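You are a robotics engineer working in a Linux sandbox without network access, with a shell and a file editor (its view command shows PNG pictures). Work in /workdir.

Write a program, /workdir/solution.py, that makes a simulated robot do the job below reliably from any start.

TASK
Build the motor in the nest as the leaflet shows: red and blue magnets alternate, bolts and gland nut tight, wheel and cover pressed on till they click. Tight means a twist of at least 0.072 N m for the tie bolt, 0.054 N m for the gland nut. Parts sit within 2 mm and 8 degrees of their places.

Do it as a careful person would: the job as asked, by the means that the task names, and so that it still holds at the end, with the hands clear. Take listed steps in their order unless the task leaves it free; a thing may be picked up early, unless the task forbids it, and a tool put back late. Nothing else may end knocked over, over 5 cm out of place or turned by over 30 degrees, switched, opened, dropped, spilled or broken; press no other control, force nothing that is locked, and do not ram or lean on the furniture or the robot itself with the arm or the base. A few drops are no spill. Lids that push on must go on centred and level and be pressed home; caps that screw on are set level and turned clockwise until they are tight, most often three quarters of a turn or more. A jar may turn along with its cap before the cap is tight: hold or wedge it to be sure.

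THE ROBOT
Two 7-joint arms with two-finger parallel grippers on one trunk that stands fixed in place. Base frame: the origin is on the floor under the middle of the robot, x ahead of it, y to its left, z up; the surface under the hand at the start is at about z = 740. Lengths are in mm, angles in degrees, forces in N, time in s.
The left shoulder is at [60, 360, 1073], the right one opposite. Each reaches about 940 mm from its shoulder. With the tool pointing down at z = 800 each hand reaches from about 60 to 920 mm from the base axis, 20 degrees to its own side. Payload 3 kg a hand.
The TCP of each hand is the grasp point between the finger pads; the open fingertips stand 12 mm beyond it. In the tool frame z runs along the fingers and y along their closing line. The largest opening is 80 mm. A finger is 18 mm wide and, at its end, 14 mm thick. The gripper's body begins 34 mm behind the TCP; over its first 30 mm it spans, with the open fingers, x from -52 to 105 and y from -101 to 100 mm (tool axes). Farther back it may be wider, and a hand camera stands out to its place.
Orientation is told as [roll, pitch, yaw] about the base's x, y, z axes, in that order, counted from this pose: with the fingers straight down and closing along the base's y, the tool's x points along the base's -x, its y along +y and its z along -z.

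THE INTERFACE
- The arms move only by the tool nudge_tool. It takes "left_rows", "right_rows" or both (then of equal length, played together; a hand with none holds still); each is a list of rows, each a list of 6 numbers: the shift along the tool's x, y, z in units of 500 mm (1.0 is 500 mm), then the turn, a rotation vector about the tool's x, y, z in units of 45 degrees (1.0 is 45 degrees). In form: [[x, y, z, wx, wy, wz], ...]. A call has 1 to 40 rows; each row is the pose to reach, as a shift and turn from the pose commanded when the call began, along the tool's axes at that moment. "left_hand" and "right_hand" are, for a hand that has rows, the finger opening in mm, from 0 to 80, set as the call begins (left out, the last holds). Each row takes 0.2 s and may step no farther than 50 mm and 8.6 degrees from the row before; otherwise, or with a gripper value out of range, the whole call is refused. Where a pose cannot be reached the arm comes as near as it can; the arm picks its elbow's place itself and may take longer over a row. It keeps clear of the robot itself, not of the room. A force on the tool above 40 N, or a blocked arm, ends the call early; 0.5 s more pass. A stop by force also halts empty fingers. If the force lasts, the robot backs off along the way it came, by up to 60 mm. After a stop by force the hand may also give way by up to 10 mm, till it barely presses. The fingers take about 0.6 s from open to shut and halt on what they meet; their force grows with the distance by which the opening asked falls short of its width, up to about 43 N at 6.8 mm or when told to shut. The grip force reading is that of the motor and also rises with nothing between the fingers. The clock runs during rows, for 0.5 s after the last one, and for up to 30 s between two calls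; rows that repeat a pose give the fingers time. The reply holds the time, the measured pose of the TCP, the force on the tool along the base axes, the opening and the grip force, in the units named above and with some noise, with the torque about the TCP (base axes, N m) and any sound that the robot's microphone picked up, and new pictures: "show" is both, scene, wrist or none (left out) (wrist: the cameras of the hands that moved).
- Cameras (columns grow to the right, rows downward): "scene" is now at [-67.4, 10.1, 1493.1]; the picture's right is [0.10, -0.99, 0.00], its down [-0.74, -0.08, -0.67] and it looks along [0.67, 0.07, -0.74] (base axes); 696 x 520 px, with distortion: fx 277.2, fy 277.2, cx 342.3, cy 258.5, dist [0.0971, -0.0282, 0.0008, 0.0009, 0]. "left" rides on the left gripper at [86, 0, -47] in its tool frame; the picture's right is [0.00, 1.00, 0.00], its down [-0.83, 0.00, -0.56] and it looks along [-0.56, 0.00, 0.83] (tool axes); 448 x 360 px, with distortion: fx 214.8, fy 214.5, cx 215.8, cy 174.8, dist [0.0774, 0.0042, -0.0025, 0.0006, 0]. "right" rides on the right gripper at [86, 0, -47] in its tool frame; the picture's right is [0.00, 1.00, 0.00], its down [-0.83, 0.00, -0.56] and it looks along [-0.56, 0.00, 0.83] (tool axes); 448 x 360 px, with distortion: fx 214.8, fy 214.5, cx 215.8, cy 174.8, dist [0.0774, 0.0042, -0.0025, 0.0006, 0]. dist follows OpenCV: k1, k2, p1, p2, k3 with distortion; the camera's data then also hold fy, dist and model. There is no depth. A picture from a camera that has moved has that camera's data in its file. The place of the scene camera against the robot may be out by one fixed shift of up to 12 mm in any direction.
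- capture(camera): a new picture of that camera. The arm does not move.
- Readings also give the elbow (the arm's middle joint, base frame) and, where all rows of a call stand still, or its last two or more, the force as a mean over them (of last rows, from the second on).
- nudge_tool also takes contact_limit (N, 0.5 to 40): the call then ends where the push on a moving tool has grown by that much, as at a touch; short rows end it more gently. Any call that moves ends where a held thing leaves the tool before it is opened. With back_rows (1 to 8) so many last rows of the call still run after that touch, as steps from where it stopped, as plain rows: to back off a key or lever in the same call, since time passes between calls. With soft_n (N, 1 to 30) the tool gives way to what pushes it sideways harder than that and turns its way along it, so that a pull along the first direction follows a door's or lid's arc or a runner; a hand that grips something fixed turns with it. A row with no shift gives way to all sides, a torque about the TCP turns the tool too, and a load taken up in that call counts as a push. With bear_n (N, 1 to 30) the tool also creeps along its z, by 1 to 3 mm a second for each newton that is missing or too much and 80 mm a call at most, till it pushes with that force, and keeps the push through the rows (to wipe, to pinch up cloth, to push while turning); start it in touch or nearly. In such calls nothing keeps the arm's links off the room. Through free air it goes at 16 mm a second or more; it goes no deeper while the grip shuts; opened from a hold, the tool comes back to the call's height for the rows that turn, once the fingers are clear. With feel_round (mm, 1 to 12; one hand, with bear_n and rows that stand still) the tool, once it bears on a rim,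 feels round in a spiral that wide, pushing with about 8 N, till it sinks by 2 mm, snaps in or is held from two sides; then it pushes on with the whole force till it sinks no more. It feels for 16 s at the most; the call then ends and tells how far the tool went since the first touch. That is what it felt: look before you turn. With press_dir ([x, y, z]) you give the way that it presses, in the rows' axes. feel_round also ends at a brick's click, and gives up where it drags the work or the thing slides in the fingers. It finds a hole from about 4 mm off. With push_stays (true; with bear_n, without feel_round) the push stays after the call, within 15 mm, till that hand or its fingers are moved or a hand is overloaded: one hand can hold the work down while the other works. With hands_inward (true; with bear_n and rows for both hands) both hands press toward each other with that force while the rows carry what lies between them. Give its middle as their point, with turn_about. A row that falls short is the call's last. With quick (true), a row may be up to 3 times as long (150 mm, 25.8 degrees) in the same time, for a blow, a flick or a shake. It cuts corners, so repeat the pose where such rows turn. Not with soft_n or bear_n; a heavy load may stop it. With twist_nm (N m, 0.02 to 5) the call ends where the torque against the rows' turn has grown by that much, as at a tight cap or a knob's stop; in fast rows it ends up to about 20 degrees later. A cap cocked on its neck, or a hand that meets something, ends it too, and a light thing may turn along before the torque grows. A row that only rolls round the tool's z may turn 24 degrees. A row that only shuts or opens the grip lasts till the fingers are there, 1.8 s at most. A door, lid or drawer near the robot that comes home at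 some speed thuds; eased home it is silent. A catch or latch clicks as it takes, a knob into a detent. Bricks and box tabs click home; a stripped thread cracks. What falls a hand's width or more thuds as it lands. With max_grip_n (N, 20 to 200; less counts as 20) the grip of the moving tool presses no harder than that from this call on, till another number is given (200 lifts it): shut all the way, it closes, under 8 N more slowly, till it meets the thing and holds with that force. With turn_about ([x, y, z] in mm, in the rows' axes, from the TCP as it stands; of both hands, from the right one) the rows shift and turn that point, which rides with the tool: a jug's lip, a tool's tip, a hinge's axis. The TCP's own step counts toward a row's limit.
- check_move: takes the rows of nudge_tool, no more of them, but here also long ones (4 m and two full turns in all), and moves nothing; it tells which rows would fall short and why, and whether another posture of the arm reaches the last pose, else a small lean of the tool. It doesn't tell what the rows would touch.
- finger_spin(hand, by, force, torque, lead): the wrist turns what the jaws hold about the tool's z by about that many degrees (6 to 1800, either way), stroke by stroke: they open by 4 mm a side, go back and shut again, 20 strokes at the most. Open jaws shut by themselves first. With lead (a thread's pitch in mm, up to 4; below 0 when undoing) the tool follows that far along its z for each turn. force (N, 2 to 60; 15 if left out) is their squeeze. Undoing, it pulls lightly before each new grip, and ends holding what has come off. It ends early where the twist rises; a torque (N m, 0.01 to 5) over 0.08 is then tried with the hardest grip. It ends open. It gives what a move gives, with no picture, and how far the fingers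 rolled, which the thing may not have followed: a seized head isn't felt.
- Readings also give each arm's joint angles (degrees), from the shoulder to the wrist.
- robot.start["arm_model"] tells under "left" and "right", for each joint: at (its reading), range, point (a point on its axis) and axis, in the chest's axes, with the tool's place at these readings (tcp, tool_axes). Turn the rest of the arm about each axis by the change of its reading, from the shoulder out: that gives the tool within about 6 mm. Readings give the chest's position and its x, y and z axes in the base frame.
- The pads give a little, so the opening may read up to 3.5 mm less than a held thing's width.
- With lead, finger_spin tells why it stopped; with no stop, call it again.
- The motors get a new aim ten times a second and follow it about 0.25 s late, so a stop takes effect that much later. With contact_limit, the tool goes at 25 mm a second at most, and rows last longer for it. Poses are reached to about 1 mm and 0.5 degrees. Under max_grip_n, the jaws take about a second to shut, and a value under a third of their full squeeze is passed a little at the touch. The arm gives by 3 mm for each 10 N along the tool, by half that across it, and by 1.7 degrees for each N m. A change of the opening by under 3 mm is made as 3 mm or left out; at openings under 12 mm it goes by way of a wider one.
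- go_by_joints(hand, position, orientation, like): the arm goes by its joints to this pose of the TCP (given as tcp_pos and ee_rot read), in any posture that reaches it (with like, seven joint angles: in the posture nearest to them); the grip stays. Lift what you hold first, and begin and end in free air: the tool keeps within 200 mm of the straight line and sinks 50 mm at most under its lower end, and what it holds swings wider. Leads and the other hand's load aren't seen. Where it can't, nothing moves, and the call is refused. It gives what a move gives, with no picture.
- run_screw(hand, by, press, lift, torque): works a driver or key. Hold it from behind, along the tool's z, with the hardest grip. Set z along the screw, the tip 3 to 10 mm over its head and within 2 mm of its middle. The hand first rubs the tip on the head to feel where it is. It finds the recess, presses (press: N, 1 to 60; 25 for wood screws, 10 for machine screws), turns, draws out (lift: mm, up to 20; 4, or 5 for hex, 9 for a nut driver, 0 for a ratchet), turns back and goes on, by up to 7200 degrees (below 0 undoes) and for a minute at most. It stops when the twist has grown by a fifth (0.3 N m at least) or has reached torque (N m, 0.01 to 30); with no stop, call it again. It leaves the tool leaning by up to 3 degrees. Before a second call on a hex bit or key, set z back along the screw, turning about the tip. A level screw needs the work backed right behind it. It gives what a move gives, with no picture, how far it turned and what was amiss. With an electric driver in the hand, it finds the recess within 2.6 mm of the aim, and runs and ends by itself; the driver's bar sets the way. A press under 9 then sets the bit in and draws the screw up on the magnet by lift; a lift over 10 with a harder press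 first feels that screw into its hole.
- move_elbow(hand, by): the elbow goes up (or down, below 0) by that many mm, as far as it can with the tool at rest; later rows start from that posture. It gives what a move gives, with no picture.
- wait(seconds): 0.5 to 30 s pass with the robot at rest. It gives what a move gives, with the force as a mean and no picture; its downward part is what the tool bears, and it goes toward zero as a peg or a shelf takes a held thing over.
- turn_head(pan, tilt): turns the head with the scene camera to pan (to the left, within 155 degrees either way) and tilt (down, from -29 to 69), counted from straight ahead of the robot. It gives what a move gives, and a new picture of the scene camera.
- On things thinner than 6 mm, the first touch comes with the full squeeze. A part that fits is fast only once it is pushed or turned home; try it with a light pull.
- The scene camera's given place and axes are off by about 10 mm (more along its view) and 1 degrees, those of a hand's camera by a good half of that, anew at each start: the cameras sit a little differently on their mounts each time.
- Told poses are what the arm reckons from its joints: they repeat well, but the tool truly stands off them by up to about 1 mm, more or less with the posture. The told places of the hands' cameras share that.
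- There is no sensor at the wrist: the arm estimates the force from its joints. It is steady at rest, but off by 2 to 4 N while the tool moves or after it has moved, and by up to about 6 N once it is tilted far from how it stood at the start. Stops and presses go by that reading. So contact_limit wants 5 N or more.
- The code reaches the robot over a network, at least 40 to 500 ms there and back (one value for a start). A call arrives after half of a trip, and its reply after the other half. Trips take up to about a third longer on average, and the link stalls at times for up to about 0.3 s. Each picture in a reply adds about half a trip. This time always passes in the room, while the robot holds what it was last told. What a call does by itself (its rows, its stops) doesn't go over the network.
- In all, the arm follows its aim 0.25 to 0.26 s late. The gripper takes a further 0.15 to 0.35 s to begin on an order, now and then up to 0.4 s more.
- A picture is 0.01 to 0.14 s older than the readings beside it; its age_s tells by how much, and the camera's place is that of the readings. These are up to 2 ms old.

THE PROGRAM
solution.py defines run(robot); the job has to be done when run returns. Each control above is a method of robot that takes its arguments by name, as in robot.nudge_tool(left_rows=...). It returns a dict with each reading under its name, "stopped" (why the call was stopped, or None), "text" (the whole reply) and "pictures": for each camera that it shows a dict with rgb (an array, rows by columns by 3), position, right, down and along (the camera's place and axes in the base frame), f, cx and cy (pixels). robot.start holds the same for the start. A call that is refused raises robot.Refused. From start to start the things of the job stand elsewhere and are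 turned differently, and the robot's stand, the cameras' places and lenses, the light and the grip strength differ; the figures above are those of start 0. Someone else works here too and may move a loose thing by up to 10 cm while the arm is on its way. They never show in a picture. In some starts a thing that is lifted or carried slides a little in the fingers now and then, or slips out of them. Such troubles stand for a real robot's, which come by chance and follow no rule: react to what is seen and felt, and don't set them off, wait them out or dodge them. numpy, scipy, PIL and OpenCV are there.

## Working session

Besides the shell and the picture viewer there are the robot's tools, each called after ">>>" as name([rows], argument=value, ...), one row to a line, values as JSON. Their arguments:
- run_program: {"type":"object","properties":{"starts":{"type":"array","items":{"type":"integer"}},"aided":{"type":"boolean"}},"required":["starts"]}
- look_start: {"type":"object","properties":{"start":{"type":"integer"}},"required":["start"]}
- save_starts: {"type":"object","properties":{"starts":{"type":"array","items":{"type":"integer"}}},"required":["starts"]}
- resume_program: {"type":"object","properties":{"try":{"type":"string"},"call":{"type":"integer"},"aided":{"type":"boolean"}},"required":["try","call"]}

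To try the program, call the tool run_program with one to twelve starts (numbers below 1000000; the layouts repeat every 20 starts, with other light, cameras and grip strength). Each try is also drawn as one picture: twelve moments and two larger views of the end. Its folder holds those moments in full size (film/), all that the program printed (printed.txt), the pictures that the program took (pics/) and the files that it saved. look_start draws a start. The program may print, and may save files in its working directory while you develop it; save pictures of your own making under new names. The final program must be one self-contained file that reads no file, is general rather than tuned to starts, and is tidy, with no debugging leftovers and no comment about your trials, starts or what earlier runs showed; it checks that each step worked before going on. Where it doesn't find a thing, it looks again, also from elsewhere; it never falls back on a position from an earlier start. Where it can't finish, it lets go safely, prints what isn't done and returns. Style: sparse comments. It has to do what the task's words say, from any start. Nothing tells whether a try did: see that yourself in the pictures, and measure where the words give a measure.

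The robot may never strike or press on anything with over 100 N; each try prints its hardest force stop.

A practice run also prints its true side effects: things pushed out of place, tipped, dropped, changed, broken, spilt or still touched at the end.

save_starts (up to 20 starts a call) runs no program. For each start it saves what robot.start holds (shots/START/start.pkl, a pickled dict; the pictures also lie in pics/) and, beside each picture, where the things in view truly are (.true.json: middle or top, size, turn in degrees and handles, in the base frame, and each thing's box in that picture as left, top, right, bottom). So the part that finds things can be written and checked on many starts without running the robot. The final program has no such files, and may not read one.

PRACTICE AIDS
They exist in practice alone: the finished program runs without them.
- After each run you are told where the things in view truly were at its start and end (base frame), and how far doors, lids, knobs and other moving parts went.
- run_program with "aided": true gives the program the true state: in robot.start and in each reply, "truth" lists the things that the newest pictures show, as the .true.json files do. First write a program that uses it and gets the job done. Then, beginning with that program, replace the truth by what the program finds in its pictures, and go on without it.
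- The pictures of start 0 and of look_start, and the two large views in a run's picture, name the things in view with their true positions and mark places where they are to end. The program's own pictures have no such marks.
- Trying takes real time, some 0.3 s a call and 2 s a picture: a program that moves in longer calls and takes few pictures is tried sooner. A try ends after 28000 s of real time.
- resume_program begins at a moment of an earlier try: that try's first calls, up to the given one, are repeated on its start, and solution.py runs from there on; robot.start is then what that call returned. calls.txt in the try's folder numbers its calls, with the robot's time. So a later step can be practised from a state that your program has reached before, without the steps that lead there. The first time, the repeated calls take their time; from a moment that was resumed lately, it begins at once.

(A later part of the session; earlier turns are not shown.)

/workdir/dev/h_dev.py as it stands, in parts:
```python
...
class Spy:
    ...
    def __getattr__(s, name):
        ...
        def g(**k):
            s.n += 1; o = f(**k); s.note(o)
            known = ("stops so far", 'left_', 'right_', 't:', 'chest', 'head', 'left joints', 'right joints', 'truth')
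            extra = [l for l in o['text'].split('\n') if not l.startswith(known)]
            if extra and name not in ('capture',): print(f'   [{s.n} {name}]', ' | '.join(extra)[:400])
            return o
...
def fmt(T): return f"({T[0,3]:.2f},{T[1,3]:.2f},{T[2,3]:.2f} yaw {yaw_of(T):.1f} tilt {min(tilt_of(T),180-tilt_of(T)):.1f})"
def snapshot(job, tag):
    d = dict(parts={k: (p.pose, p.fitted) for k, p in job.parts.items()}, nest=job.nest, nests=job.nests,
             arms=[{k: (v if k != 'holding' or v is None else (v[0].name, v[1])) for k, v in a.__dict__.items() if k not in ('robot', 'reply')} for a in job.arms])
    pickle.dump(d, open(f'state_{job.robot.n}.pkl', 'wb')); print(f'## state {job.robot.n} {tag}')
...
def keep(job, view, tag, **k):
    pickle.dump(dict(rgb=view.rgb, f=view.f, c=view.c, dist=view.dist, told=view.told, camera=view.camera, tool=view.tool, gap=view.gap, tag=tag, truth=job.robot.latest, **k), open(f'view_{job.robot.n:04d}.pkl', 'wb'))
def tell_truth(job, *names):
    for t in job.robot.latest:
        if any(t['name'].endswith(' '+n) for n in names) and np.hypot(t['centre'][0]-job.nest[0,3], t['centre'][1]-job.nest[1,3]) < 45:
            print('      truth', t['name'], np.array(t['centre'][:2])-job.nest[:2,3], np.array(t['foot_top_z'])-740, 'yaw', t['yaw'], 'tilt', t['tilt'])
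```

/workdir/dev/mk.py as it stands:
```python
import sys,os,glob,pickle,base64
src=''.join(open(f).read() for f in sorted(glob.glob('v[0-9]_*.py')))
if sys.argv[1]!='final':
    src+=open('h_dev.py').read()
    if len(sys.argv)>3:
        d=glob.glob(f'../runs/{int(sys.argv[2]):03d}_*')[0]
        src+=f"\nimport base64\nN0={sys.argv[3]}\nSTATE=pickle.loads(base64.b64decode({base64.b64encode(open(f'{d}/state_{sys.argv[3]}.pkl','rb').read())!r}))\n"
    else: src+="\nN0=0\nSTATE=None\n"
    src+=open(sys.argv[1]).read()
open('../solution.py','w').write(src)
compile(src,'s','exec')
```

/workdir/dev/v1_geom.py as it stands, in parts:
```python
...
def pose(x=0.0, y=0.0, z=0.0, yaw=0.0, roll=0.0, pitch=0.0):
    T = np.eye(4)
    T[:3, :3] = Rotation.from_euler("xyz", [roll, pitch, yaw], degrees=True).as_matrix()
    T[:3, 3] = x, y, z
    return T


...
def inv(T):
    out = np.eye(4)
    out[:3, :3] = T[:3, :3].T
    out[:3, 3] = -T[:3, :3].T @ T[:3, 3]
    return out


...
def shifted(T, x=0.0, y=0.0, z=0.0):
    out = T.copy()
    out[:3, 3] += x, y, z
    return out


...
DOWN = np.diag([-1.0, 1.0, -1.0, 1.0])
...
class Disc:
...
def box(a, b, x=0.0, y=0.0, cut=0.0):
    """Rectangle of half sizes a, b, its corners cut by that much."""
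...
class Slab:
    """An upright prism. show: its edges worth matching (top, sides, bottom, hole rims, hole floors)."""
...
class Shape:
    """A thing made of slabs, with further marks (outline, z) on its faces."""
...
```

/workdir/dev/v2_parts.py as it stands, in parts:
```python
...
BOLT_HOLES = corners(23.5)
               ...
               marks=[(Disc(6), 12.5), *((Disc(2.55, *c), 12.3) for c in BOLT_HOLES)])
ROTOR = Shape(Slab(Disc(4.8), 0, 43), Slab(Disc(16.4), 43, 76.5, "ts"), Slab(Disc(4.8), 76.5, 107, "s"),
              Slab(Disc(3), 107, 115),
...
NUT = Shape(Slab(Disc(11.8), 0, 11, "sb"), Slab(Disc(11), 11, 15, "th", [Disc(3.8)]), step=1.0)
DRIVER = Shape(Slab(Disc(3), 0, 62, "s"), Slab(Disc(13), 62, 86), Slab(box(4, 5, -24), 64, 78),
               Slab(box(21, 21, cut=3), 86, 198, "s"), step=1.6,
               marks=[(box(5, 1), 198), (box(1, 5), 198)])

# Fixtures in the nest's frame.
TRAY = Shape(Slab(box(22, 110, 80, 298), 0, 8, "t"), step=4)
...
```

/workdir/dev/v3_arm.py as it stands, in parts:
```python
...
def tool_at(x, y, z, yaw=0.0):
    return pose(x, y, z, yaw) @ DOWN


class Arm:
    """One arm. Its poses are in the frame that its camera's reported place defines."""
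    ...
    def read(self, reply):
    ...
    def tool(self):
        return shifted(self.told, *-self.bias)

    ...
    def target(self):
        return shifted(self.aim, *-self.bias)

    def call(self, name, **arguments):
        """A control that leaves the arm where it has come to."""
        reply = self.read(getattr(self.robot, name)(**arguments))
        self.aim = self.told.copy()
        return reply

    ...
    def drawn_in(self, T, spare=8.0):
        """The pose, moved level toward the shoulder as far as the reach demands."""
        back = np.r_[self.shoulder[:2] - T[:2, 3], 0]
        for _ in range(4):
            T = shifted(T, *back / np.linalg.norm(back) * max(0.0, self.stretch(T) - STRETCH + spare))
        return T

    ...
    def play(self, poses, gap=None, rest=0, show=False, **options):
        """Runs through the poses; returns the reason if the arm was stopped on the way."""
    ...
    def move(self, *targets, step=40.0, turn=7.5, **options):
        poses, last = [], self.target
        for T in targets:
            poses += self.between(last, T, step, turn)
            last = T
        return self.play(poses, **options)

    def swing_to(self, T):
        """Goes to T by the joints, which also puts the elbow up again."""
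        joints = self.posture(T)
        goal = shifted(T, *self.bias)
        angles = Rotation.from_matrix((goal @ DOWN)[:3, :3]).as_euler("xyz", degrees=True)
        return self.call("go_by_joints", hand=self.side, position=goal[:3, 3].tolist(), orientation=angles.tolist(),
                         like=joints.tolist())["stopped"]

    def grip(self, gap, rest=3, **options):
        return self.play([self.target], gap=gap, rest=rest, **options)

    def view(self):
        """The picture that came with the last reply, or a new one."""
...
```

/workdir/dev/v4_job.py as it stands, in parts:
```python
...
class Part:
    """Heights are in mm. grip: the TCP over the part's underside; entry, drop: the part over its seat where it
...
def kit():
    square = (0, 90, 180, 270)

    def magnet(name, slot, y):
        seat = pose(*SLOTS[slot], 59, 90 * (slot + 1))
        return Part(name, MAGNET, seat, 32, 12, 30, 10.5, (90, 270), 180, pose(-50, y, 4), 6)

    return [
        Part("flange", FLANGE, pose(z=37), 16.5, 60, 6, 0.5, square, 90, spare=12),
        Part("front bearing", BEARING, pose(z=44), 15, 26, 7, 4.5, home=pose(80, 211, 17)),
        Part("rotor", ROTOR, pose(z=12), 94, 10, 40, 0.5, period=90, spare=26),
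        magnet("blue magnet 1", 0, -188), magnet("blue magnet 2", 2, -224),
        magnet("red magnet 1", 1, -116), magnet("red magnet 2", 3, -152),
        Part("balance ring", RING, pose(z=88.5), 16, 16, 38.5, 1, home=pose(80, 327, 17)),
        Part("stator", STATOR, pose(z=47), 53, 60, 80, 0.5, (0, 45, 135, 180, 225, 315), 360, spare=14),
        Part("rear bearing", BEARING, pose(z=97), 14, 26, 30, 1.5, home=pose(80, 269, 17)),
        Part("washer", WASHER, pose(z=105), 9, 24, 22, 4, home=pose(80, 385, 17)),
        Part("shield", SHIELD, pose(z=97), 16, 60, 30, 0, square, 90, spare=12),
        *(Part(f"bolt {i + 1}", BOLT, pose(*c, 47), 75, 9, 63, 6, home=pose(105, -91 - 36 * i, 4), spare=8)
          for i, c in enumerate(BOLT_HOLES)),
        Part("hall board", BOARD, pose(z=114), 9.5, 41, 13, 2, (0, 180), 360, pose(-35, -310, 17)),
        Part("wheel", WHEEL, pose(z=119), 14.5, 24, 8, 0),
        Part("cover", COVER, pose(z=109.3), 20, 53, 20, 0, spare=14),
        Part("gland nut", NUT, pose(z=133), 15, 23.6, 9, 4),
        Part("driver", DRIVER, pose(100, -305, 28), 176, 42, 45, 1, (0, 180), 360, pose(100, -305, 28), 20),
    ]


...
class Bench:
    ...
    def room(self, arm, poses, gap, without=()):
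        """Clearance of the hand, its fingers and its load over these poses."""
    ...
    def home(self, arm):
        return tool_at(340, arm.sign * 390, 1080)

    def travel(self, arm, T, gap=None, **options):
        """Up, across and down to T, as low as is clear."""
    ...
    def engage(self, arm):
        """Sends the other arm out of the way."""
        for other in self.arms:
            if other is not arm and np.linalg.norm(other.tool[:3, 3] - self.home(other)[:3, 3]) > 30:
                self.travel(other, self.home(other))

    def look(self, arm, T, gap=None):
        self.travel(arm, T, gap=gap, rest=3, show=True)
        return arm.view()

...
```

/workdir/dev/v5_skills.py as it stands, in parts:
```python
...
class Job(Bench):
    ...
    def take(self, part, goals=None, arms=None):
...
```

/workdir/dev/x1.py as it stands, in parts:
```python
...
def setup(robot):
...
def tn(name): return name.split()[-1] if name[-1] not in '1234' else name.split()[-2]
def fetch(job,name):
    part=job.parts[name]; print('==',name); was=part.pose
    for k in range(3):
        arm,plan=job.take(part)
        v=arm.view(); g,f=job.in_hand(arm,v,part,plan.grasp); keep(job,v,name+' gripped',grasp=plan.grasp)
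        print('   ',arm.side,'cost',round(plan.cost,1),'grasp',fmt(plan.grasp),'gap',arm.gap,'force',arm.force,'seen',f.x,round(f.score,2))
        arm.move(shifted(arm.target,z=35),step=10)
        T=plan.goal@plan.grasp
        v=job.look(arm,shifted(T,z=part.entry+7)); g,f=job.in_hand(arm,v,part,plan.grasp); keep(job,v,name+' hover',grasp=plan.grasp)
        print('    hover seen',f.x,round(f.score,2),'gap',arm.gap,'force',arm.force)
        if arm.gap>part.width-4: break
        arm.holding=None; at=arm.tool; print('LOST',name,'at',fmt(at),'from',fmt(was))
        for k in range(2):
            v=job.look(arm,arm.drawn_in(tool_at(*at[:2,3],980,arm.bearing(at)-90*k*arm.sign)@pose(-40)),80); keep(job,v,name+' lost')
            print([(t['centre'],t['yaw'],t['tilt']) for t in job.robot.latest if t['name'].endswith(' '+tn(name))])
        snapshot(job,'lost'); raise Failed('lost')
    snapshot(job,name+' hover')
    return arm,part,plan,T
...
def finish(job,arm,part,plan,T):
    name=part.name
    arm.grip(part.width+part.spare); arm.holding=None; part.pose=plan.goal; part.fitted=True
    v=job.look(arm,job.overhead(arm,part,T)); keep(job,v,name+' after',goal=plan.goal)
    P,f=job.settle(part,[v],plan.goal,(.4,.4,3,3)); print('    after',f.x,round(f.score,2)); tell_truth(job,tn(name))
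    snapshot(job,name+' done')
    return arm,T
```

View /tmp/a.png

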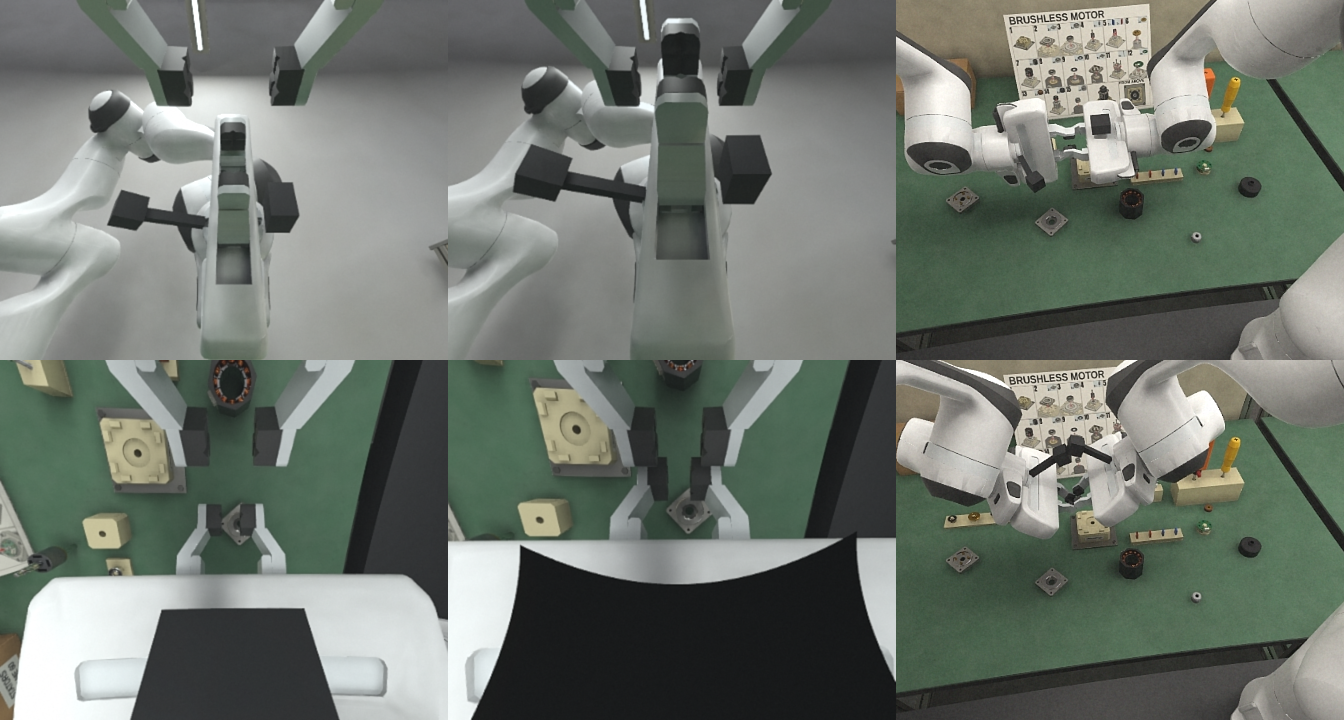

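```bash
cd /workdir/dev
python3 - <<'E'
s=open('v4_job.py').read()
s=s.replace("return tool_at(340, arm.sign * 390, 1080)","return tool_at(380, arm.sign * 370, 1090)")
s=s.replace('''                self.travel(other, self.home(other))
''','''                other.move(other.drawn_in(shifted(other.target, z=max(0, 1060 - other.target[2, 3]))))
                other.swing_to(self.home(other))
''')
s=s.replace('''        self.travel(arm, T, gap=gap, rest=3, show=True)
''','''        if abs(arm.joints[2]) > 20 and not arm.holding and self.room(arm, [arm.target], arm.opening) > 25:
            arm.swing_to(arm.target)
        self.travel(arm, T, gap=gap, rest=3, show=True)
''')
s=s.replace('Part("driver", DRIVER, pose(100, -305, 28), 176, 42, 45, 1, (0, 180), 360, pose(100, -305, 28), 20)','Part("driver", DRIVER, pose(100, -305, 5), 199, 42, 65, 1, (0, 180), 360, pose(100, -305, 5), 20)')
s=s.replace('SHIELD, pose(z=97)','SHIELD, pose(z=97.5)')
open('v4_job.py','w').write(s)
s=open('v2_parts.py').read()
a=s.index('DRIVER = '); b=s.index('# Fixtures')
s=s[:a]+'''DRIVER = Shape(Slab(Disc(3), 0, 85, "s"), Slab(Disc(13), 85, 109), Slab(box(4, 5, -24), 95, 109),
               Slab(box(21, 21, cut=3), 109, 221, "s"), step=1.6,
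               marks=[(box(5, 1), 221), (box(1, 5), 221)])

'''+s[b:]
s=s.replace('ROTOR = Shape(Slab(Disc(4.8), 0, 43),','ROTOR = Shape(Slab(Disc(4.8), 0, 43, "sb"),')
open('v2_parts.py','w').write(s)
s=open('x1.py').read()
s=s.replace("v=job.look(arm,shifted(T,z=part.entry+7));","v=job.look(arm,shifted(T,z=max(part.entry+7,max([45]+[p.pose[2,3]-740+p.shape.height for p in job.parts.values() if p.fitted])+12-part.seat[2,3])));")
open('x1.py','w').write(s)
s=open('h_dev.py').read()
s=s.replace('known = ("stops so far", ','known = ("stops so far", "hardest press", ')
s=s.replace("' | '.join(extra)[:400])","' | '.join(extra).replace(\"; the commanded pose now lies on the row's line, as far along as the tool got\",'').replace('the force on the tool changed by as much as was asked','touch')[:400])")
open('h_dev.py','w').write(s)
E
cat > x2.py <<'E'
def show_to(job,arm,name):
    other=[a for a in job.arms if a is not arm][0]
    back=arm.target
    arm.move(arm.drawn_in(shifted(arm.target,z=1040-arm.target[2,3])),step=30)
    A=pose(400,0,1010,roll=-arm.sign*80)@DOWN; arm.swing_to(A)
    for B in (pose(400,0,1010,roll=arm.sign*80)@DOWN@pose(-50,0,-80),pose(400,0,1010,roll=arm.sign*80)@DOWN@pose(yaw=60*arm.sign)@pose(-10,0,-70)):
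        other.swing_to(B); other.grip(80,show=True); keep(job,other.view(),name+' under',held=arm.tool@inv(arm.holding[1]))
    other.swing_to(job.home(other)); arm.swing_to(arm.drawn_in(shifted(back,z=1040-back[2,3])))
    arm.move(back,rest=3)
def trial2(job,name,off=0):
    arm,part,plan,T=fetch(job,name)
    if name in SHOW: show_to(job,arm,name)
    a=np.random.rand()*6.28; T=shifted(T,off*np.cos(a),off*np.sin(a))
    arm.move(shifted(T,z=part.entry+5),step=12,rest=2)
    for k in range(3):
        s=arm.move(shifted(arm.target,z=T[2,3]+part.drop-arm.target[2,3]),contact_limit=6,rest=2,show=True)
        print('    down',arm.tool[:3,3]-(plan.goal@plan.grasp)[:3,3],'force',arm.force); tell_truth(job,tn(name))
        if arm.tool[2,3]-T[2,3]<part.drop+1.5: break
        t=arm.reply['t']
        arm.play([arm.target],rest=3,bear_n=8,feel_round=4,show=True); arm.aim=arm.told.copy()
        print('    felt',round(arm.reply['t']-t,1),arm.tool[:3,3]-(plan.goal@plan.grasp)[:3,3],'force',arm.force); tell_truth(job,tn(name))
        if arm.tool[2,3]-T[2,3]<part.drop+1.5: break
    return finish(job,arm,part,plan,T)
SHOW=()
def run(robot):
  try:
    job=setup(robot)
    for k in list(job.parts)[:16]: trial2(job,k,1.5 if k in ('rotor','blue magnet 1','red magnet 2','balance ring','bolt 1','bolt 3','front bearing') else 0)
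    part=job.parts['driver']
    arm,plan=job.take(part,[job.nest@pose(0,0,117)],[job.arms[1]]); back=arm.target
    arm.move(shifted(arm.target,z=130),step=15,rest=2)
    for c in BOLT_HOLES:
        T=job.nests['right']@pose(*c,117)@pose(z=199)@DOWN
        job.travel(arm,shifted(T,z=25)); arm.move(shifted(T,z=6),step=8,rest=2)
        o=arm.call('run_screw',hand='right',by=3600,press=10,lift=4); print(fmt(arm.tool),arm.gap)
        arm.move(shifted(T,z=25),step=8,rest=2,show=True); tell_truth(job,'bolt')
    job.travel(arm,shifted(back,z=80),rest=3); arm.move(back,contact_limit=6,rest=2); print('driver back',arm.tool[:3,3]-back[:3,3])
    arm.grip(62); arm.holding=None; part.pose=job.nest@part.home; arm.move(shifted(arm.target,z=60),rest=2,show=True); print([t for t in job.robot.latest if 'driver' in t['name']])
    snapshot(job,'bolts tight')
    trial2(job,'hall board')
  except Failed as e: print(e)
E
cat x1.py x2.py > x.py; python3 mk.py x.py
```

```text
(no output)
```

>>> run_program(starts=[36,56,116,136], aided=true)

```text
start 36: the program ran to its end; ended at 871 s after 259 calls; force stops 2, the hardest at 40 N; side effects: none; picture: runs/015_start36/film.png
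truly, at the start (base frame, mm): front flange middle [412.0, 68.0, 747.0], turned -48.0 degrees; wound stator middle [430.0, -134.0, 766.0], turned 120.0 degrees; rear shield middle [508.0, 291.0, 752.0], turned -47.0 degrees; slotted rotor middle [725.0, 112.0, 797.0], turned 91.0 degrees; sealed bearing middle [650.0, 161.0, 761.0], turned -90.0 degrees; sealed bearing middle [650.0, 219.0, 761.0], turned -90.0 degrees; balance ring middle [650.0, 277.0, 761.0], turned -90.0 degrees; preload washer middle [650.0, 335.0, 758.0], turned -90.0 degrees; red magnet middle [520.0, -166.0, 759.0], turned -90.0 degrees; blue magnet middle [520.0, -238.0, 759.0], turned -90.0 degrees; red magnet middle [520.0, -202.0, 759.0], turned -90.0 degrees; blue magnet middle [520.0, -274.0, 759.0], turned -90.0 degrees; hall board middle [535.0, -360.0, 761.0], turned -90.0 degrees; tie bolt middle [675.0, -141.0, 779.0], turned -90.0 degrees; tie bolt middle [675.0, -177.0, 779.0], turned -90.0 degrees; tie bolt middle [675.0, -213.0, 779.0], turned -90.0 degrees
truly, at the end (base frame, mm): front flange middle [570.0, -50.0, 784.0], turned -90.0 degrees; wound stator middle [568.0, -52.0, 814.0], turned -43.0 degrees; rear shield middle [570.0, -50.0, 849.0], turned 35.0 degrees; slotted rotor middle [570.0, -50.0, 809.0], turned 22.0 degrees; sealed bearing middle [570.0, -50.0, 841.0], turned 99.0 degrees; preload washer middle [569.0, -50.0, 846.0], turned 111.0 degrees; hall board middle [569.0, -52.0, 864.0], turned -92.0 degrees; tie bolt middle [758.0, 118.0, 743.0], turned -51.0 degrees; tie bolt middle [504.0, -14.0, 764.0], turned -153.0 degrees; tie bolt middle [553.0, -112.0, 748.0], turned -131.0 degrees; tie bolt middle [681.0, -33.0, 743.0], turned -78.0 degrees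; encoder wheel middle [610.0, -397.0, 745.0], turned 138.0 degrees; encoder cover middle [451.0, -458.0, 756.0], turned 88.0 degrees; gland nut middle [323.0, -277.0, 748.0], turned 49.0 degrees; electric cross screwdriver shaft middle [507.0, -77.0, 779.0], turned to -19246.8 degrees (shut 0.0, open 360.0); way bar (green end pushed in: it drives in; red: o middle [474.0, -119.0, 778.0], slid to 5.0 (shut -5.0, open 5.0)
truly, parts that move: way bar (green end pushed in: it drives in; red: o slides from -5 (shut) to 5 (open) mm: 5 at the start, 5 to 5 on the way, 5 at the end; electric cross screwdriver shaft turns from 0 (shut) to 360 (open) degrees: -19246.8 at the start, -19246.8 to -19246.8 on the way, -19246.8 at the end
n_screw] stopped: the force on the tool passed its limit at 40 N (the readings are from after the stop); the commanded pose is now the measured one | turned: 0.0 | stopped: the bit has left its recess
(595.16,-44.65,1054.46 yaw 0.7 tilt 3.9) 42.6
   [228 nudge_tool] stopped in row 7 (right hand): the held thing left the tool; the commanded pose is now the measured one
   [231 run_screw] turned: 0.0 | stopped: shut, and nothing is held
(546.46,-26.35,1061.26 yaw -0.1 tilt 0.3) 0.0
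   [234 nudge_tool] stopped in row 4 (right hand): the force on the tool passed its limit at 40 N (the readings are from after the stop); the commanded pose is now the measured one
   [235 run_screw] turned: 0.0 | stopped: shut, and nothing is held
(548.16,-72.05,1077.26 yaw 0.0 tilt 0.4) 0.0
   [239 run_screw] turned: 0.0 | stopped: shut, and nothing is held
(592.96,-73.05,1062.06 yaw -0.0 tilt 0.0) 0.0
   [242 nudge_tool] heard: thud
driver back [0.   0.06 0.31]
[]
## state 244 bolts tight
== hall board
    right cost 4.4 grasp (-0.01,0.34,9.66 yaw 0.1 tilt 0.0) gap 39.5 force [ 0.1 -0.5  2.8] seen [-1.63  0.12  1.06 -0.38 -0.43  0.05] 0.68
    hover seen [-0.73  0.38  0.58 -0.06 -0.1  -0.25] 0.57 gap 39.5 force [-1.3 -1.1  0.6]
## state 250 hall board hover
   [252 nudge_tool] stopped in row 2 (right hand): touch
    down [ 0.15 -0.37  5.91] force [ 1.  -1.6  2.4]
      truth hall board [0. 0.] [120. 129.] yaw -90.0 tilt 0
   [253 nudge_tool] the right tool went since the first touch: [-0.7, 0.0, -0.3]
    felt 17.5 [-0.25 -0.27  5.51] force [ 0.3 -2.6  9.6]
      truth hall board [-1.  0.] [120. 128.] yaw -90.0 tilt 0
   [254 nudge_tool] stopped in row 3 (right hand): touch
    down [-0.65 -0.47  5.21] force [-0.4 -0.3  2.4]
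      truth hall board [-1.  0.] [120. 128.] yaw -90.0 tilt 0
   [255 nudge_tool] the right tool went since the first touch: [-0.8, -1.2, -0.5]
    felt 17.2 [-1.05 -1.27  4.91] force [ 2.4 -1.1  8.2]
      truth hall board [-2. -1.] [120. 129.] yaw -92.0 tilt 0
   [256 nudge_tool] stopped in row 2 (right hand): touch
    down [-1.35 -1.27  4.91] force [-1.3 -1.3  2.8]
      truth hall board [-2. -1.] [120. 129.] yaw -91.0 tilt 0
   [257 nudge_tool] the right tool went since the first touch: [0.5, -1.0, -0.6]
    felt 17.3 [-0.55 -2.37  4.31] force [-0.6  2.4  8. ]
      truth hall board [-1. -2.] [120. 129.] yaw -92.0 tilt 0
    after [ 0.13 -0.3   1.1  -0.98] 0.44
      truth hall board [-1. -2.] [120. 128.] yaw -92.0 tilt 0
## state 259 hall board done

start 56: the program ran to its end; ended at 975 s after 252 calls; force stops 1, the hardest at 54 N; side effects: none; picture: runs/015_start56/film.png
truly, at the start (base frame, mm): front flange middle [412.0, 68.0, 747.0], turned -48.0 degrees; wound stator middle [429.0, -134.0, 766.0], turned 120.0 degrees; rear shield middle [508.0, 291.0, 752.0], turned -47.0 degrees; slotted rotor middle [725.0, 112.0, 797.0], turned 91.0 degrees; sealed bearing middle [650.0, 161.0, 761.0], turned -90.0 degrees; sealed bearing middle [650.0, 219.0, 761.0], turned -90.0 degrees; balance ring middle [650.0, 277.0, 761.0], turned -90.0 degrees; preload washer middle [650.0, 335.0, 758.0], turned -90.0 degrees; red magnet middle [520.0, -166.0, 759.0], turned -90.0 degrees; blue magnet middle [520.0, -238.0, 759.0], turned -90.0 degrees; red magnet middle [520.0, -202.0, 759.0], turned -90.0 degrees; blue magnet middle [520.0, -274.0, 759.0], turned -90.0 degrees; hall board middle [535.0, -360.0, 761.0], turned -90.0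 degrees; tie bolt middle [675.0, -141.0, 779.0], turned -90.0 degrees; tie bolt middle [675.0, -177.0, 779.0], turned -90.0 degrees; tie bolt middle [675.0, -213.0, 779.0], turned -90.0 degrees
truly, at the end (base frame, mm): front flange middle [570.0, -50.0, 784.0], turned -90.0 degrees; wound stator middle [567.0, -49.0, 814.0], turned -93.0 degrees; rear shield middle [568.0, 102.0, 755.0], turned -93.0 degrees; slotted rotor middle [570.0, -50.0, 809.0], turned 92.0 degrees; sealed bearing middle [570.0, -50.0, 841.0], turned -118.0 degrees; balance ring middle [570.0, -50.0, 833.0], turned -114.0 degrees; preload washer middle [570.0, -50.0, 846.0], turned -133.0 degrees; hall board middle [500.0, -341.0, 744.0], turned -90.0 degrees; tie bolt middle [706.0, 17.0, 743.0], turned -76.0 degrees; tie bolt middle [592.0, 135.0, 773.0], turned -58.0 degrees; tie bolt middle [590.0, 83.0, 773.0], turned -125.0 degrees; tie bolt middle [543.0, 86.0, 773.0], turned -48.0 degrees; encoder wheel middle [610.0, -397.0, 745.0], turned 138.0 degrees; encoder cover middle [451.0, -458.0, 756.0], turned 88.0 degrees; gland nut middle [323.0, -277.0, 748.0], turned 49.0 degrees; electric cross screwdriver shaft middle [682.0, -32.0, 774.0], turned to -11144.3 degrees (shut 0.0, open 360.0)
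truly, parts that move: way bar (green end pushed in: it drives in; red: o slides from -5 (shut) to 5 (open) mm: 5 at the start, 5 to 5 on the way, 5 at the end; electric cross screwdriver shaft turns from 0 (shut) to 360 (open) degrees: 0 at the start, -11144.3 to 0 on the way, -11144.3 at the end
dge_tool] the right tool went since the first touch: [-0.4, -1.0, -0.2]
    felt 17.1 [-0.26 -1.62  9.53] force [-0.2 -0.6  9.7]
      truth tie bolt [-23.  23.] [ 47. 117.] yaw -76.0 tilt 0
      truth tie bolt [-24. -24.] [ 47. 117.] yaw -77.0 tilt 0
      truth tie bolt [ 21. -26.] [ 53. 124.] yaw -101.0 tilt 4
    after [ 0.22 -0.02  0.58  0.  ] 0.59
      truth tie bolt [-23.  23.] [ 47. 117.] yaw -76.0 tilt 0
      truth tie bolt [-24. -24.] [ 47. 117.] yaw -77.0 tilt 0
      truth tie bolt [ 23. -24.] [ 47. 117.] yaw -97.0 tilt 0
## state 219 bolt 4 done
   [227 run_screw] heard: click | turned: 0.0 | stopped: the twist has grown
(590.68,-27.93,1042.74 yaw 0.9 tilt 0.6) 42.0
      truth tie bolt [-19.  27.] [ 73. 144.] yaw -76.0 tilt 8
      truth tie bolt [-22. -23.] [ 69. 139.] yaw -68.0 tilt 1
      truth tie bolt [ 28. -21.] [ 75. 146.] yaw -94.0 tilt 9
   [231 run_screw] heard: thud | turned: 0.0 | stopped: the bit has found no recess
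(554.48,-24.53,1040.94 yaw -0.2 tilt 1.9) 42.0
   [235 run_screw] turned: 0.0 | stopped: the bit has found no recess
(554.08,-72.23,1040.84 yaw -0.2 tilt 1.7) 42.0
   [239 run_screw] turned: 0.0 | stopped: it turns freely and follows no thread
(597.28,-74.83,986.84 yaw -0.2 tilt 1.3) 42.0
   [242 nudge_tool] stopped in row 1 (right hand): touch
driver back [-0.66  0.08 63.89]
[]
## state 244 bolts tight
== hall board
   [246 nudge_tool] stopped in row 3 (right hand): the force on the tool passed its limit at 54 N (the readings are from after the stop); the commanded pose is now the measured one
right arm on its way: stopped in row 3 (right hand): the force on the tool passed its limit at 54 N (the readings are from after the stop); the commanded pose is now the measured one
   [247 nudge_tool] stopped in row 1 (right hand): touch
    right cost 4.4 grasp (4.98,1.19,60.33 yaw 0.3 tilt 1.5) gap 9.1 force [-0.1  0.5  2.2] seen [ 0.19  0.32  0.17 -0.66 -0.35  0.01] 0.14
   [250 nudge_tool] heard: thud | stopped in row 17 (right hand): the held thing left the tool; the commanded pose is now the measured one
right arm on its way: stopped in row 17 (right hand): the held thing left the tool; the commanded pose is now the measured one
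    hover seen [ 1.15 -0.04 -0.08  0.28 -1.5  -0.2 ] 0.23 gap 0.0 force [ 0.6  1.  -0.7]
LOST hall board at (573.90,-47.24,937.95 yaw 0.2 tilt 1.1) from (535.00,-360.00,757.00 yaw -0.0 tilt 0.0)
[([500.0, -341.0, 744.0], -90.0, 0)]
[([500.0, -341.0, 744.0], -90.0, 0)]
## state 252 lost
lost

start 116: the program ran to its end; ended at 133 s after 46 calls; force stops 0; side effects: none; picture: runs/015_start116/film.png
truly, at the start (base frame, mm): front flange middle [412.0, 68.0, 747.0], turned -48.0 degrees; wound stator middle [429.0, -134.0, 766.0], turned 120.0 degrees; rear shield middle [508.0, 291.0, 752.0], turned -47.0 degrees; slotted rotor middle [725.0, 112.0, 797.0], turned 91.0 degrees; sealed bearing middle [650.0, 161.0, 761.0], turned -90.0 degrees; sealed bearing middle [650.0, 219.0, 761.0], turned -90.0 degrees; balance ring middle [650.0, 277.0, 761.0], turned -90.0 degrees; preload washer middle [650.0, 335.0, 758.0], turned -90.0 degrees; red magnet middle [520.0, -166.0, 759.0], turned -90.0 degrees; blue magnet middle [520.0, -238.0, 759.0], turned -90.0 degrees; red magnet middle [520.0, -202.0, 759.0], turned -90.0 degrees; blue magnet middle [520.0, -274.0, 759.0], turned -90.0 degrees; hall board middle [535.0, -360.0, 761.0], turned -90.0 degrees; tie bolt middle [675.0, -141.0, 779.0], turned -90.0 degrees; tie bolt middle [675.0, -177.0, 779.0], turned -90.0 degrees; tie bolt middle [675.0, -213.0, 779.0], turned -90.0 degrees
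truly, at the end (base frame, mm): front flange middle [570.0, -50.0, 784.0], turned -90.0 degrees; wound stator middle [429.0, -134.0, 766.0], turned 120.0 degrees; rear shield middle [508.0, 291.0, 752.0], turned -47.0 degrees; slotted rotor middle [725.0, 112.0, 797.0], turned 91.0 degrees; sealed bearing middle [620.0, 79.0, 788.0], turned -96.0 degrees; sealed bearing middle [650.0, 219.0, 761.0], turned -90.0 degrees; balance ring middle [650.0, 277.0, 761.0], turned -90.0 degrees; preload washer middle [650.0, 335.0, 758.0], turned -90.0 degrees; red magnet middle [520.0, -166.0, 759.0], turned -90.0 degrees; blue magnet middle [520.0, -238.0, 759.0], turned -90.0 degrees; red magnet middle [520.0, -202.0, 759.0], turned -90.0 degrees; blue magnet middle [520.0, -274.0, 759.0], turned -90.0 degrees; hall board middle [535.0, -360.0, 761.0], turned -90.0 degrees; tie bolt middle [675.0, -141.0, 779.0], turned -90.0 degrees; tie bolt middle [675.0, -177.0, 779.0], turned -90.0 degrees; tie bolt middle [675.0, -213.0, 779.0], turned -90.0 degrees
left [-1.14 -1.57  1.97  0.13  0.12  0.17 -0.57 -1.1   0.01 -0.02] 0.8518633985769262 [0.23 0.21 0.26 0.05 0.06 0.08 0.03 0.03 0.12 0.1 ] [-0.1  -0.35 -0.04]
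right [-0.62  1.89 -8.81  0.52  0.06 -0.43  0.21 -1.21 -0.54 -0.19] 0.8315302129647165 [0.25 0.22 0.29 0.05 0.07 0.08 0.03 0.04 0.14 0.11] [0.04 0.61 1.45]
## state 24 calibrated
== flange
    right cost 4.8 grasp (0.17,-0.17,16.15 yaw 89.8 tilt 0.0) gap 59.4 force [0.3 0.4 0.3] seen [-0.62 -0.31  0.43  0.1  -0.03  0.08] 0.73
    hover seen [-0.59 -0.3   0.49  0.13  0.15  0.08] 0.67 gap 59.4 force [-0.7 -1.2 -1.5]
## state 31 flange hover
    down [0.44 0.47 2.67] force [2.8 0.2 1.1]
      truth front flange [0. 0.] [40. 54.] yaw -90.0 tilt 0
   [34 nudge_tool] the right tool went since the first touch: [0.5, 0.5, -0.4] | stopped in row 4 (right hand): it sank and bears again, or is held from two sides; the commanded pose is now the measured one
    felt 6.4 [ 1.34  0.87 -0.73] force [-0.7 -0.5  0.6]
      truth front flange [0. 0.] [37. 51.] yaw -90.0 tilt 0
    after [-0.52  0.86 -0.41 -0.33] 0.69
      truth front flange [0. 0.] [37. 51.] yaw -90.0 tilt 0
## state 36 flange done
== front bearing
    left cost 4.7 grasp (-0.22,0.79,15.08 yaw -15.3 tilt 0.1) gap 24.2 force [1.8 1.  1.3] seen [-2.05  0.51  1.19 -0.12 -1.05 -0.02] 0.69
   [44 nudge_tool] stopped in row 6 (left hand): the held thing left the tool; the commanded pose is now the measured one
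left arm on its way: stopped in row 6 (left hand): the held thing left the tool; the commanded pose is now the measured one
    hover seen [0.17 0.03 0.24 0.01 0.02 0.  ] 0.21 gap 0.0 force [ 1.  -0.7  1.5]
LOST front bearing at (603.04,37.58,817.45 yaw -23.8 tilt 0.2) from (650.00,161.00,757.00 yaw -0.0 tilt 0.0)
[([620.0, 79.0, 788.0], -96.0, 0), ([650.0, 219.0, 761.0], -90.0, 0)]
[([620.0, 79.0, 788.0], -96.0, 0), ([650.0, 219.0, 761.0], -90.0, 0)]
## state 46 lost
lost

start 136: the program ran to its end; ended at 164 s after 67 calls; force stops 0; side effects: none; picture: runs/015_start136/film.png
truly, at the start (base frame, mm): front flange middle [412.0, 68.0, 747.0], turned -48.0 degrees; wound stator middle [430.0, -134.0, 766.0], turned 120.0 degrees; rear shield middle [508.0, 291.0, 752.0], turned -47.0 degrees; slotted rotor middle [725.0, 112.0, 797.0], turned 91.0 degrees; sealed bearing middle [650.0, 161.0, 761.0], turned -90.0 degrees; sealed bearing middle [650.0, 219.0, 761.0], turned -90.0 degrees; balance ring middle [650.0, 277.0, 761.0], turned -90.0 degrees; preload washer middle [650.0, 335.0, 758.0], turned -90.0 degrees; red magnet middle [520.0, -166.0, 759.0], turned -90.0 degrees; blue magnet middle [520.0, -238.0, 759.0], turned -90.0 degrees; red magnet middle [520.0, -202.0, 759.0], turned -90.0 degrees; blue magnet middle [520.0, -274.0, 759.0], turned -90.0 degrees; hall board middle [535.0, -360.0, 761.0], turned -90.0 degrees; tie bolt middle [675.0, -141.0, 779.0], turned -90.0 degrees; tie bolt middle [675.0, -177.0, 779.0], turned -90.0 degrees; tie bolt middle [675.0, -213.0, 779.0], turned -90.0 degrees
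truly, at the end (base frame, mm): front flange middle [570.0, -50.0, 784.0], turned -90.0 degrees; wound stator middle [430.0, -134.0, 766.0], turned 120.0 degrees; rear shield middle [508.0, 291.0, 752.0], turned -47.0 degrees; slotted rotor middle [569.0, -50.0, 809.0], turned 90.0 degrees; sealed bearing middle [650.0, 219.0, 761.0], turned -90.0 degrees; balance ring middle [650.0, 277.0, 761.0], turned -90.0 degrees; preload washer middle [650.0, 335.0, 758.0], turned -90.0 degrees; red magnet middle [520.0, -166.0, 759.0], turned -90.0 degrees; blue magnet middle [521.0, -239.0, 759.0], turned -90.0 degrees; red magnet middle [520.0, -202.0, 759.0], turned -90.0 degrees; blue magnet middle [520.0, -274.0, 759.0], turned -90.0 degrees; hall board middle [535.0, -360.0, 761.0], turned -90.0 degrees; tie bolt middle [675.0, -141.0, 779.0], turned -90.0 degrees; tie bolt middle [675.0, -177.0, 779.0], turned -90.0 degrees; tie bolt middle [675.0, -213.0, 779.0], turned -90.0 degrees; tie bolt middle [675.0, -249.0, 779.0], turned -90.0 degrees
ight [ 1.58  2.6   0.98 -0.29 -0.03  0.17  0.33 -0.84 -0.31  0.27] 0.7377014996845651 [0.24 0.21 0.28 0.05 0.07 0.08 0.03 0.04 0.15 0.1 ] [0.76 0.19 1.46]
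## state 24 calibrated
== flange
    right cost 4.8 grasp (-0.68,-0.05,15.50 yaw 89.8 tilt 0.2) gap 59.5 force [0.4 0.1 1.5] seen [-0.48  0.52  0.4  -0.15 -0.07 -0.04] 0.65
    hover seen [-0.53  0.53  0.63 -0.07  0.45 -0.03] 0.57 gap 59.5 force [0.  0.5 0.2]
## state 31 flange hover
    down [ 0.2  -0.5   0.28] force [0.  0.1 0.7]
      truth front flange [0. 0.] [38. 52.] yaw -90.0 tilt 0
    after [ 0.12  0.33 -0.28 -0.1 ] 0.65
      truth front flange [0. 0.] [37. 51.] yaw -90.0 tilt 0
## state 35 flange done
== front bearing
    left cost 4.7 grasp (0.23,-0.33,15.16 yaw -15.2 tilt 0.2) gap 24.3 force [-0.3  0.6 -0.3] seen [-2.47 -0.02  1.26 -0.03 -1.11  0.  ] 0.73
    hover seen [-3.    0.05  1.82  0.1  -2.02  0.  ] 0.69 gap 24.3 force [-0.5  1.4 -1.6]
## state 43 front bearing hover
    down [-1.34  0.57  5.41] force [0.6 1.  0.1]
      truth sealed bearing [-1.  0.] [50. 58.] yaw -105.0 tilt 0
    after [0.35 0.27 0.24 0.  ] 0.77
      truth sealed bearing [0. 0.] [44. 52.] yaw -105.0 tilt 0
## state 47 front bearing done
== rotor
    left cost 5.2 grasp (-0.40,-0.49,94.16 yaw -119.7 tilt 0.0) gap 9.4 force [-0.8 -0.5 -1.4] seen [-0.65  0.08  0.03  0.03  0.05  0.02] 0.61
    hover seen [-0.68  0.05  0.11 -0.04 -0.08 -0.07] 0.72 gap 9.4 force [-1.1 -0.6 -3.7]
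## state 53 rotor hover
    down [-1.14  0.77  1.17] force [ 1.5 -0.1 -3. ]
      truth slotted rotor [-1.  1.] [ 13. 129.] yaw 90.0 tilt 1
    after [-0.02 -0.75 -2.15  0.01] 0.63
      truth slotted rotor [-1.  0.] [ 12. 127.] yaw 90.0 tilt 0
## state 57 rotor done
== blue magnet 1
    right cost 10.2 grasp (-0.23,-0.07,32.05 yaw 90.2 tilt 0.2) gap 11.2 force [0.  1.4 1.9] seen [ 0.45 -0.27  0.02  0.23 -1.12 -0.02] 0.47
   [64 nudge_tool] stopped in row 4 (right hand): the held thing left the tool; the commanded pose is now the measured one
    hover seen [ 0.    0.02  0.   -0.02  0.01  0.  ] 0.03 gap 0.0 force [-0.8  0.4  1.2]
LOST blue magnet 1 at (581.67,-50.60,910.62 yaw 0.7 tilt 0.2) from (520.00,-238.00,744.00 yaw -0.0 tilt 0.0)
[([520.0, -166.0, 759.0], -90.0, 0), ([521.0, -239.0, 759.0], -90.0, 0), ([520.0, -202.0, 759.0], -90.0, 0), ([520.0, -274.0, 759.0], -90.0, 0)]
[([520.0, -166.0, 759.0], -90.0, 0), ([521.0, -239.0, 759.0], -90.0, 0), ([520.0, -202.0, 759.0], -90.0, 0), ([520.0, -274.0, 759.0], -90.0, 0)]
## state 67 lost
lost
```

```bash
cd /workdir; cat > dev/lg.py <<'E'
import sys,re
out=[];cur=[]
for l in open(sys.argv[1]):
    if l.startswith('## state'): continue
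    if l.startswith('=='): out.append(cur);cur=[]
    cur.append(l.rstrip())
out.append(cur)
for c in out[1:]:
    t='\n'.join(c)
    if re.search(sys.argv[2],t):
        for l in c:
            if re.search(r'sealed bearing \[0. 0.\] \[44',l): continue
            l=re.sub(r'stopped in row \d+ \((left|right) hand\): ','',l).replace('; the commanded pose is now the measured one','').replace('nudge_tool','').replace('tool went since the first touch','went')
            l=re.sub(r' +',' ',l); l=re.sub(r'force \[[^]]*\]','',l)
            print(l[:150])
E
python3 dev/lg.py runs/015_start36/printed.txt 'felt' | head -90
```

```text
== blue magnet 1
 right cost 10.2 grasp (0.17,0.12,31.62 yaw 89.9 tilt 0.2) gap 11.0  seen [ 0.16 0.2 0.15 -0.14 0.13 0. ] 0.28
 hover seen [-0.67 -0.18 -0.6 0.12 -0.28 0.02] 0.71 gap 11.0 
 [67 ] touch
 down [ 0.49 -1.22 30.42] 
 truth blue magnet [12. -2.] [ 89. 118.] yaw -180.0 tilt 0
 [68 ] the right went: [0.1, 2.8, -19.5] | it sank and bears again, or is held from two sides
 felt 5.4 [ 1.69 1.58 10.32] 
 truth blue magnet [13. 1.] [69. 99.] yaw 180.0 tilt 1
 after [0. 0. 0. 0.] 0.0
 truth blue magnet [12. 0.] [59. 88.] yaw -179.0 tilt 0
== blue magnet 2
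 right cost 11.6 grasp (0.12,-0.05,31.84 yaw 90.0 tilt 0.3) gap 11.0  seen [-0.05 0.14 0.39 -0.08 2.25 -0.01] 0.48
 hover seen [-0.65 -0.29 -0.61 0.25 -0.32 0. ] 0.74 gap 11.0 
 [78 ] touch
 down [ 0.06 0.53 29.95] 
 truth blue magnet [12. 0.] [59. 88.] yaw -179.0 tilt 0
 truth blue magnet [-13. 0.] [ 89. 119.] yaw 180.0 tilt 2
 [79 ] the right went: [2.2, 0.5, -9.2] | it sank and bears again, or is held from two sides
 felt 5.2 [ 2.36 0.73 20.55] 
 truth blue magnet [11. 0.] [59. 88.] yaw -179.0 tilt 0
 truth blue magnet [-11. 1.] [ 80. 110.] yaw 180.0 tilt 6
 [80 ] touch
 down [ 2.46 0.73 19.55] 
 truth blue magnet [11. 0.] [59. 89.] yaw -179.0 tilt 1
 truth blue magnet [-11. 1.] [ 79. 108.] yaw 180.0 tilt 5
 [81 ] the right went: [-3.8, 2.4, 0.1]
 felt 18.7 [-0.84 3.73 10.45] 
 truth blue magnet [11. 2.] [59. 89.] yaw -178.0 tilt 3
 truth blue magnet [-13. 3.] [69. 99.] yaw -178.0 tilt 4
 after [0.28 0.18 2.39 0.89] 0.85
 truth blue magnet [11. 0.] [59. 88.] yaw -178.0 tilt 0
 truth blue magnet [-12. 1.] [59. 88.] yaw -180.0 tilt 0
== red magnet 1
 right cost 9.6 grasp (0.45,-0.69,31.99 yaw 90.1 tilt 0.0) gap 11.0  seen [ 0.38 -0.16 0.17 0.12 -1.4 -0. ] 0.55
 hover seen [-0.21 -0.47 0.56 0.41 -0.52 -0.02] 0.71 gap 11.0 
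 [91 ] touch
 down [ 0.39 -0.05 30.21] 
 truth red magnet [ 1. 11.] [ 89. 118.] yaw -90.0 tilt 0
 truth blue magnet [11. 0.] [59. 88.] yaw -178.0 tilt 0
 truth blue magnet [-12. 1.] [59. 89.] yaw -180.0 tilt 0
 [92 ] the right went: [-1.2, -1.3, 0.0]
 felt 18.8 [-0.61 -0.75 9.81] 
 truth red magnet [-1. 10.] [68. 98.] yaw -89.0 tilt 0
 truth blue magnet [12. 0.] [59. 88.] yaw -176.0 tilt 0
 truth blue magnet [-11. -1.] [59. 88.] yaw -177.0 tilt 0
 after [0. 0. 0. 0.] 0.0
 truth red magnet [-1. 11.] [59. 88.] yaw -87.0 tilt 0
 truth blue magnet [12. 0.] [59. 88.] yaw -176.0 tilt 0
 truth blue magnet [-11. -1.] [59. 88.] yaw -177.0 tilt 0
== red magnet 2
 right cost 9.6 grasp (0.08,-0.32,31.98 yaw 89.8 tilt 0.3) gap 11.0  seen [-0.05 -0.37 0.13 0.36 1.28 -0.05] 0.44
 hover seen [-0.35 -0.17 0.23 0.1 -0.5 0.01] 0.7 gap 11.0 
 [102 ] touch
 down [ 0.3 -1.64 29.69] 
 truth red magnet [-1. 11.] [59. 88.] yaw -87.0 tilt 0
 truth blue magnet [12. 0.] [59. 88.] yaw -176.0 tilt 0
 truth red magnet [ 0. -14.] [ 89. 119.] yaw -90.0 tilt 1
 truth blue magnet [-11. -1.] [59. 88.] yaw -177.0 tilt 0
 [103 ] the right went: [-0.3, 1.9, -19.8] | it sank and bears again, or is held from two sides
 felt 6.2 [ 0.4 -0.04 9.89] 
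 truth red magnet [ 0. 11.] [59. 89.] yaw -90.0 tilt 0
 truth blue magnet [12. -1.] [59. 89.] yaw -179.0 tilt 0
 truth red magnet [ 0. -12.] [69. 99.] yaw -90.0 tilt 2
 truth blue magnet [-11. -1.] [59. 89.] yaw 180.0 tilt 0
 after [-0.05 0.07 0.15 -0.06] 0.96
 truth red magnet [ 0. 11.] [59. 88.] yaw -90.0 tilt 0
 truth blue magnet [12. -1.] [59. 88.] yaw -179.0 tilt 0
 truth red magnet [ 0. -12.] [59. 88.] yaw -91.0 tilt 0
 truth blue magnet [-11. -1.] [59. 88.] yaw 180.0 tilt 0
== bolt 1
 right cost 4.6 grasp (0.23,-0.03,75.42 yaw 15.0 tilt 0.1) gap 7.7  seen [ 0.1 0.05 0.74 -0.48 -0.15 0. ] 0.29
 hover seen [-0.6 0.74 0.47 0.53 -0.22 0.01] 0.76 gap 7.7 
 [172 ] touch
 down [-1.24 0.79 63.23] 
 truth tie bolt [21. 24.] [110. 180.] yaw -75.0 tilt 1
 [173 ] the right went: [-0.5, 0.4, 0.1]
 felt 17.4 [-1.24 1.49 63.13] 
 truth tie bolt [21. 24.] [110. 180.] yaw -77.0 tilt 1
 [174 ] touch
 down [-1.74 1.59 63.13] 
 truth tie bolt [20. 24.] [110. 180.] yaw -76.0 tilt 3
 [175 ] the right went: [-0.8, -0.2, 0.0]
 felt 17.4 [-2.04 1.89 63.03] 
 truth tie bolt [20. 24.] [110. 180.] yaw -76.0 tilt 3
 [176 ] touch
 down [-2.24 2.19 63.13] 
 truth tie bolt [20. 24.] [110. 180.] yaw -76.0 tilt 3
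 [177 ] the right went: [-0.4, 0.4, 0.0]
 felt 17.4 [-2.14 2.69 63.13] 
```

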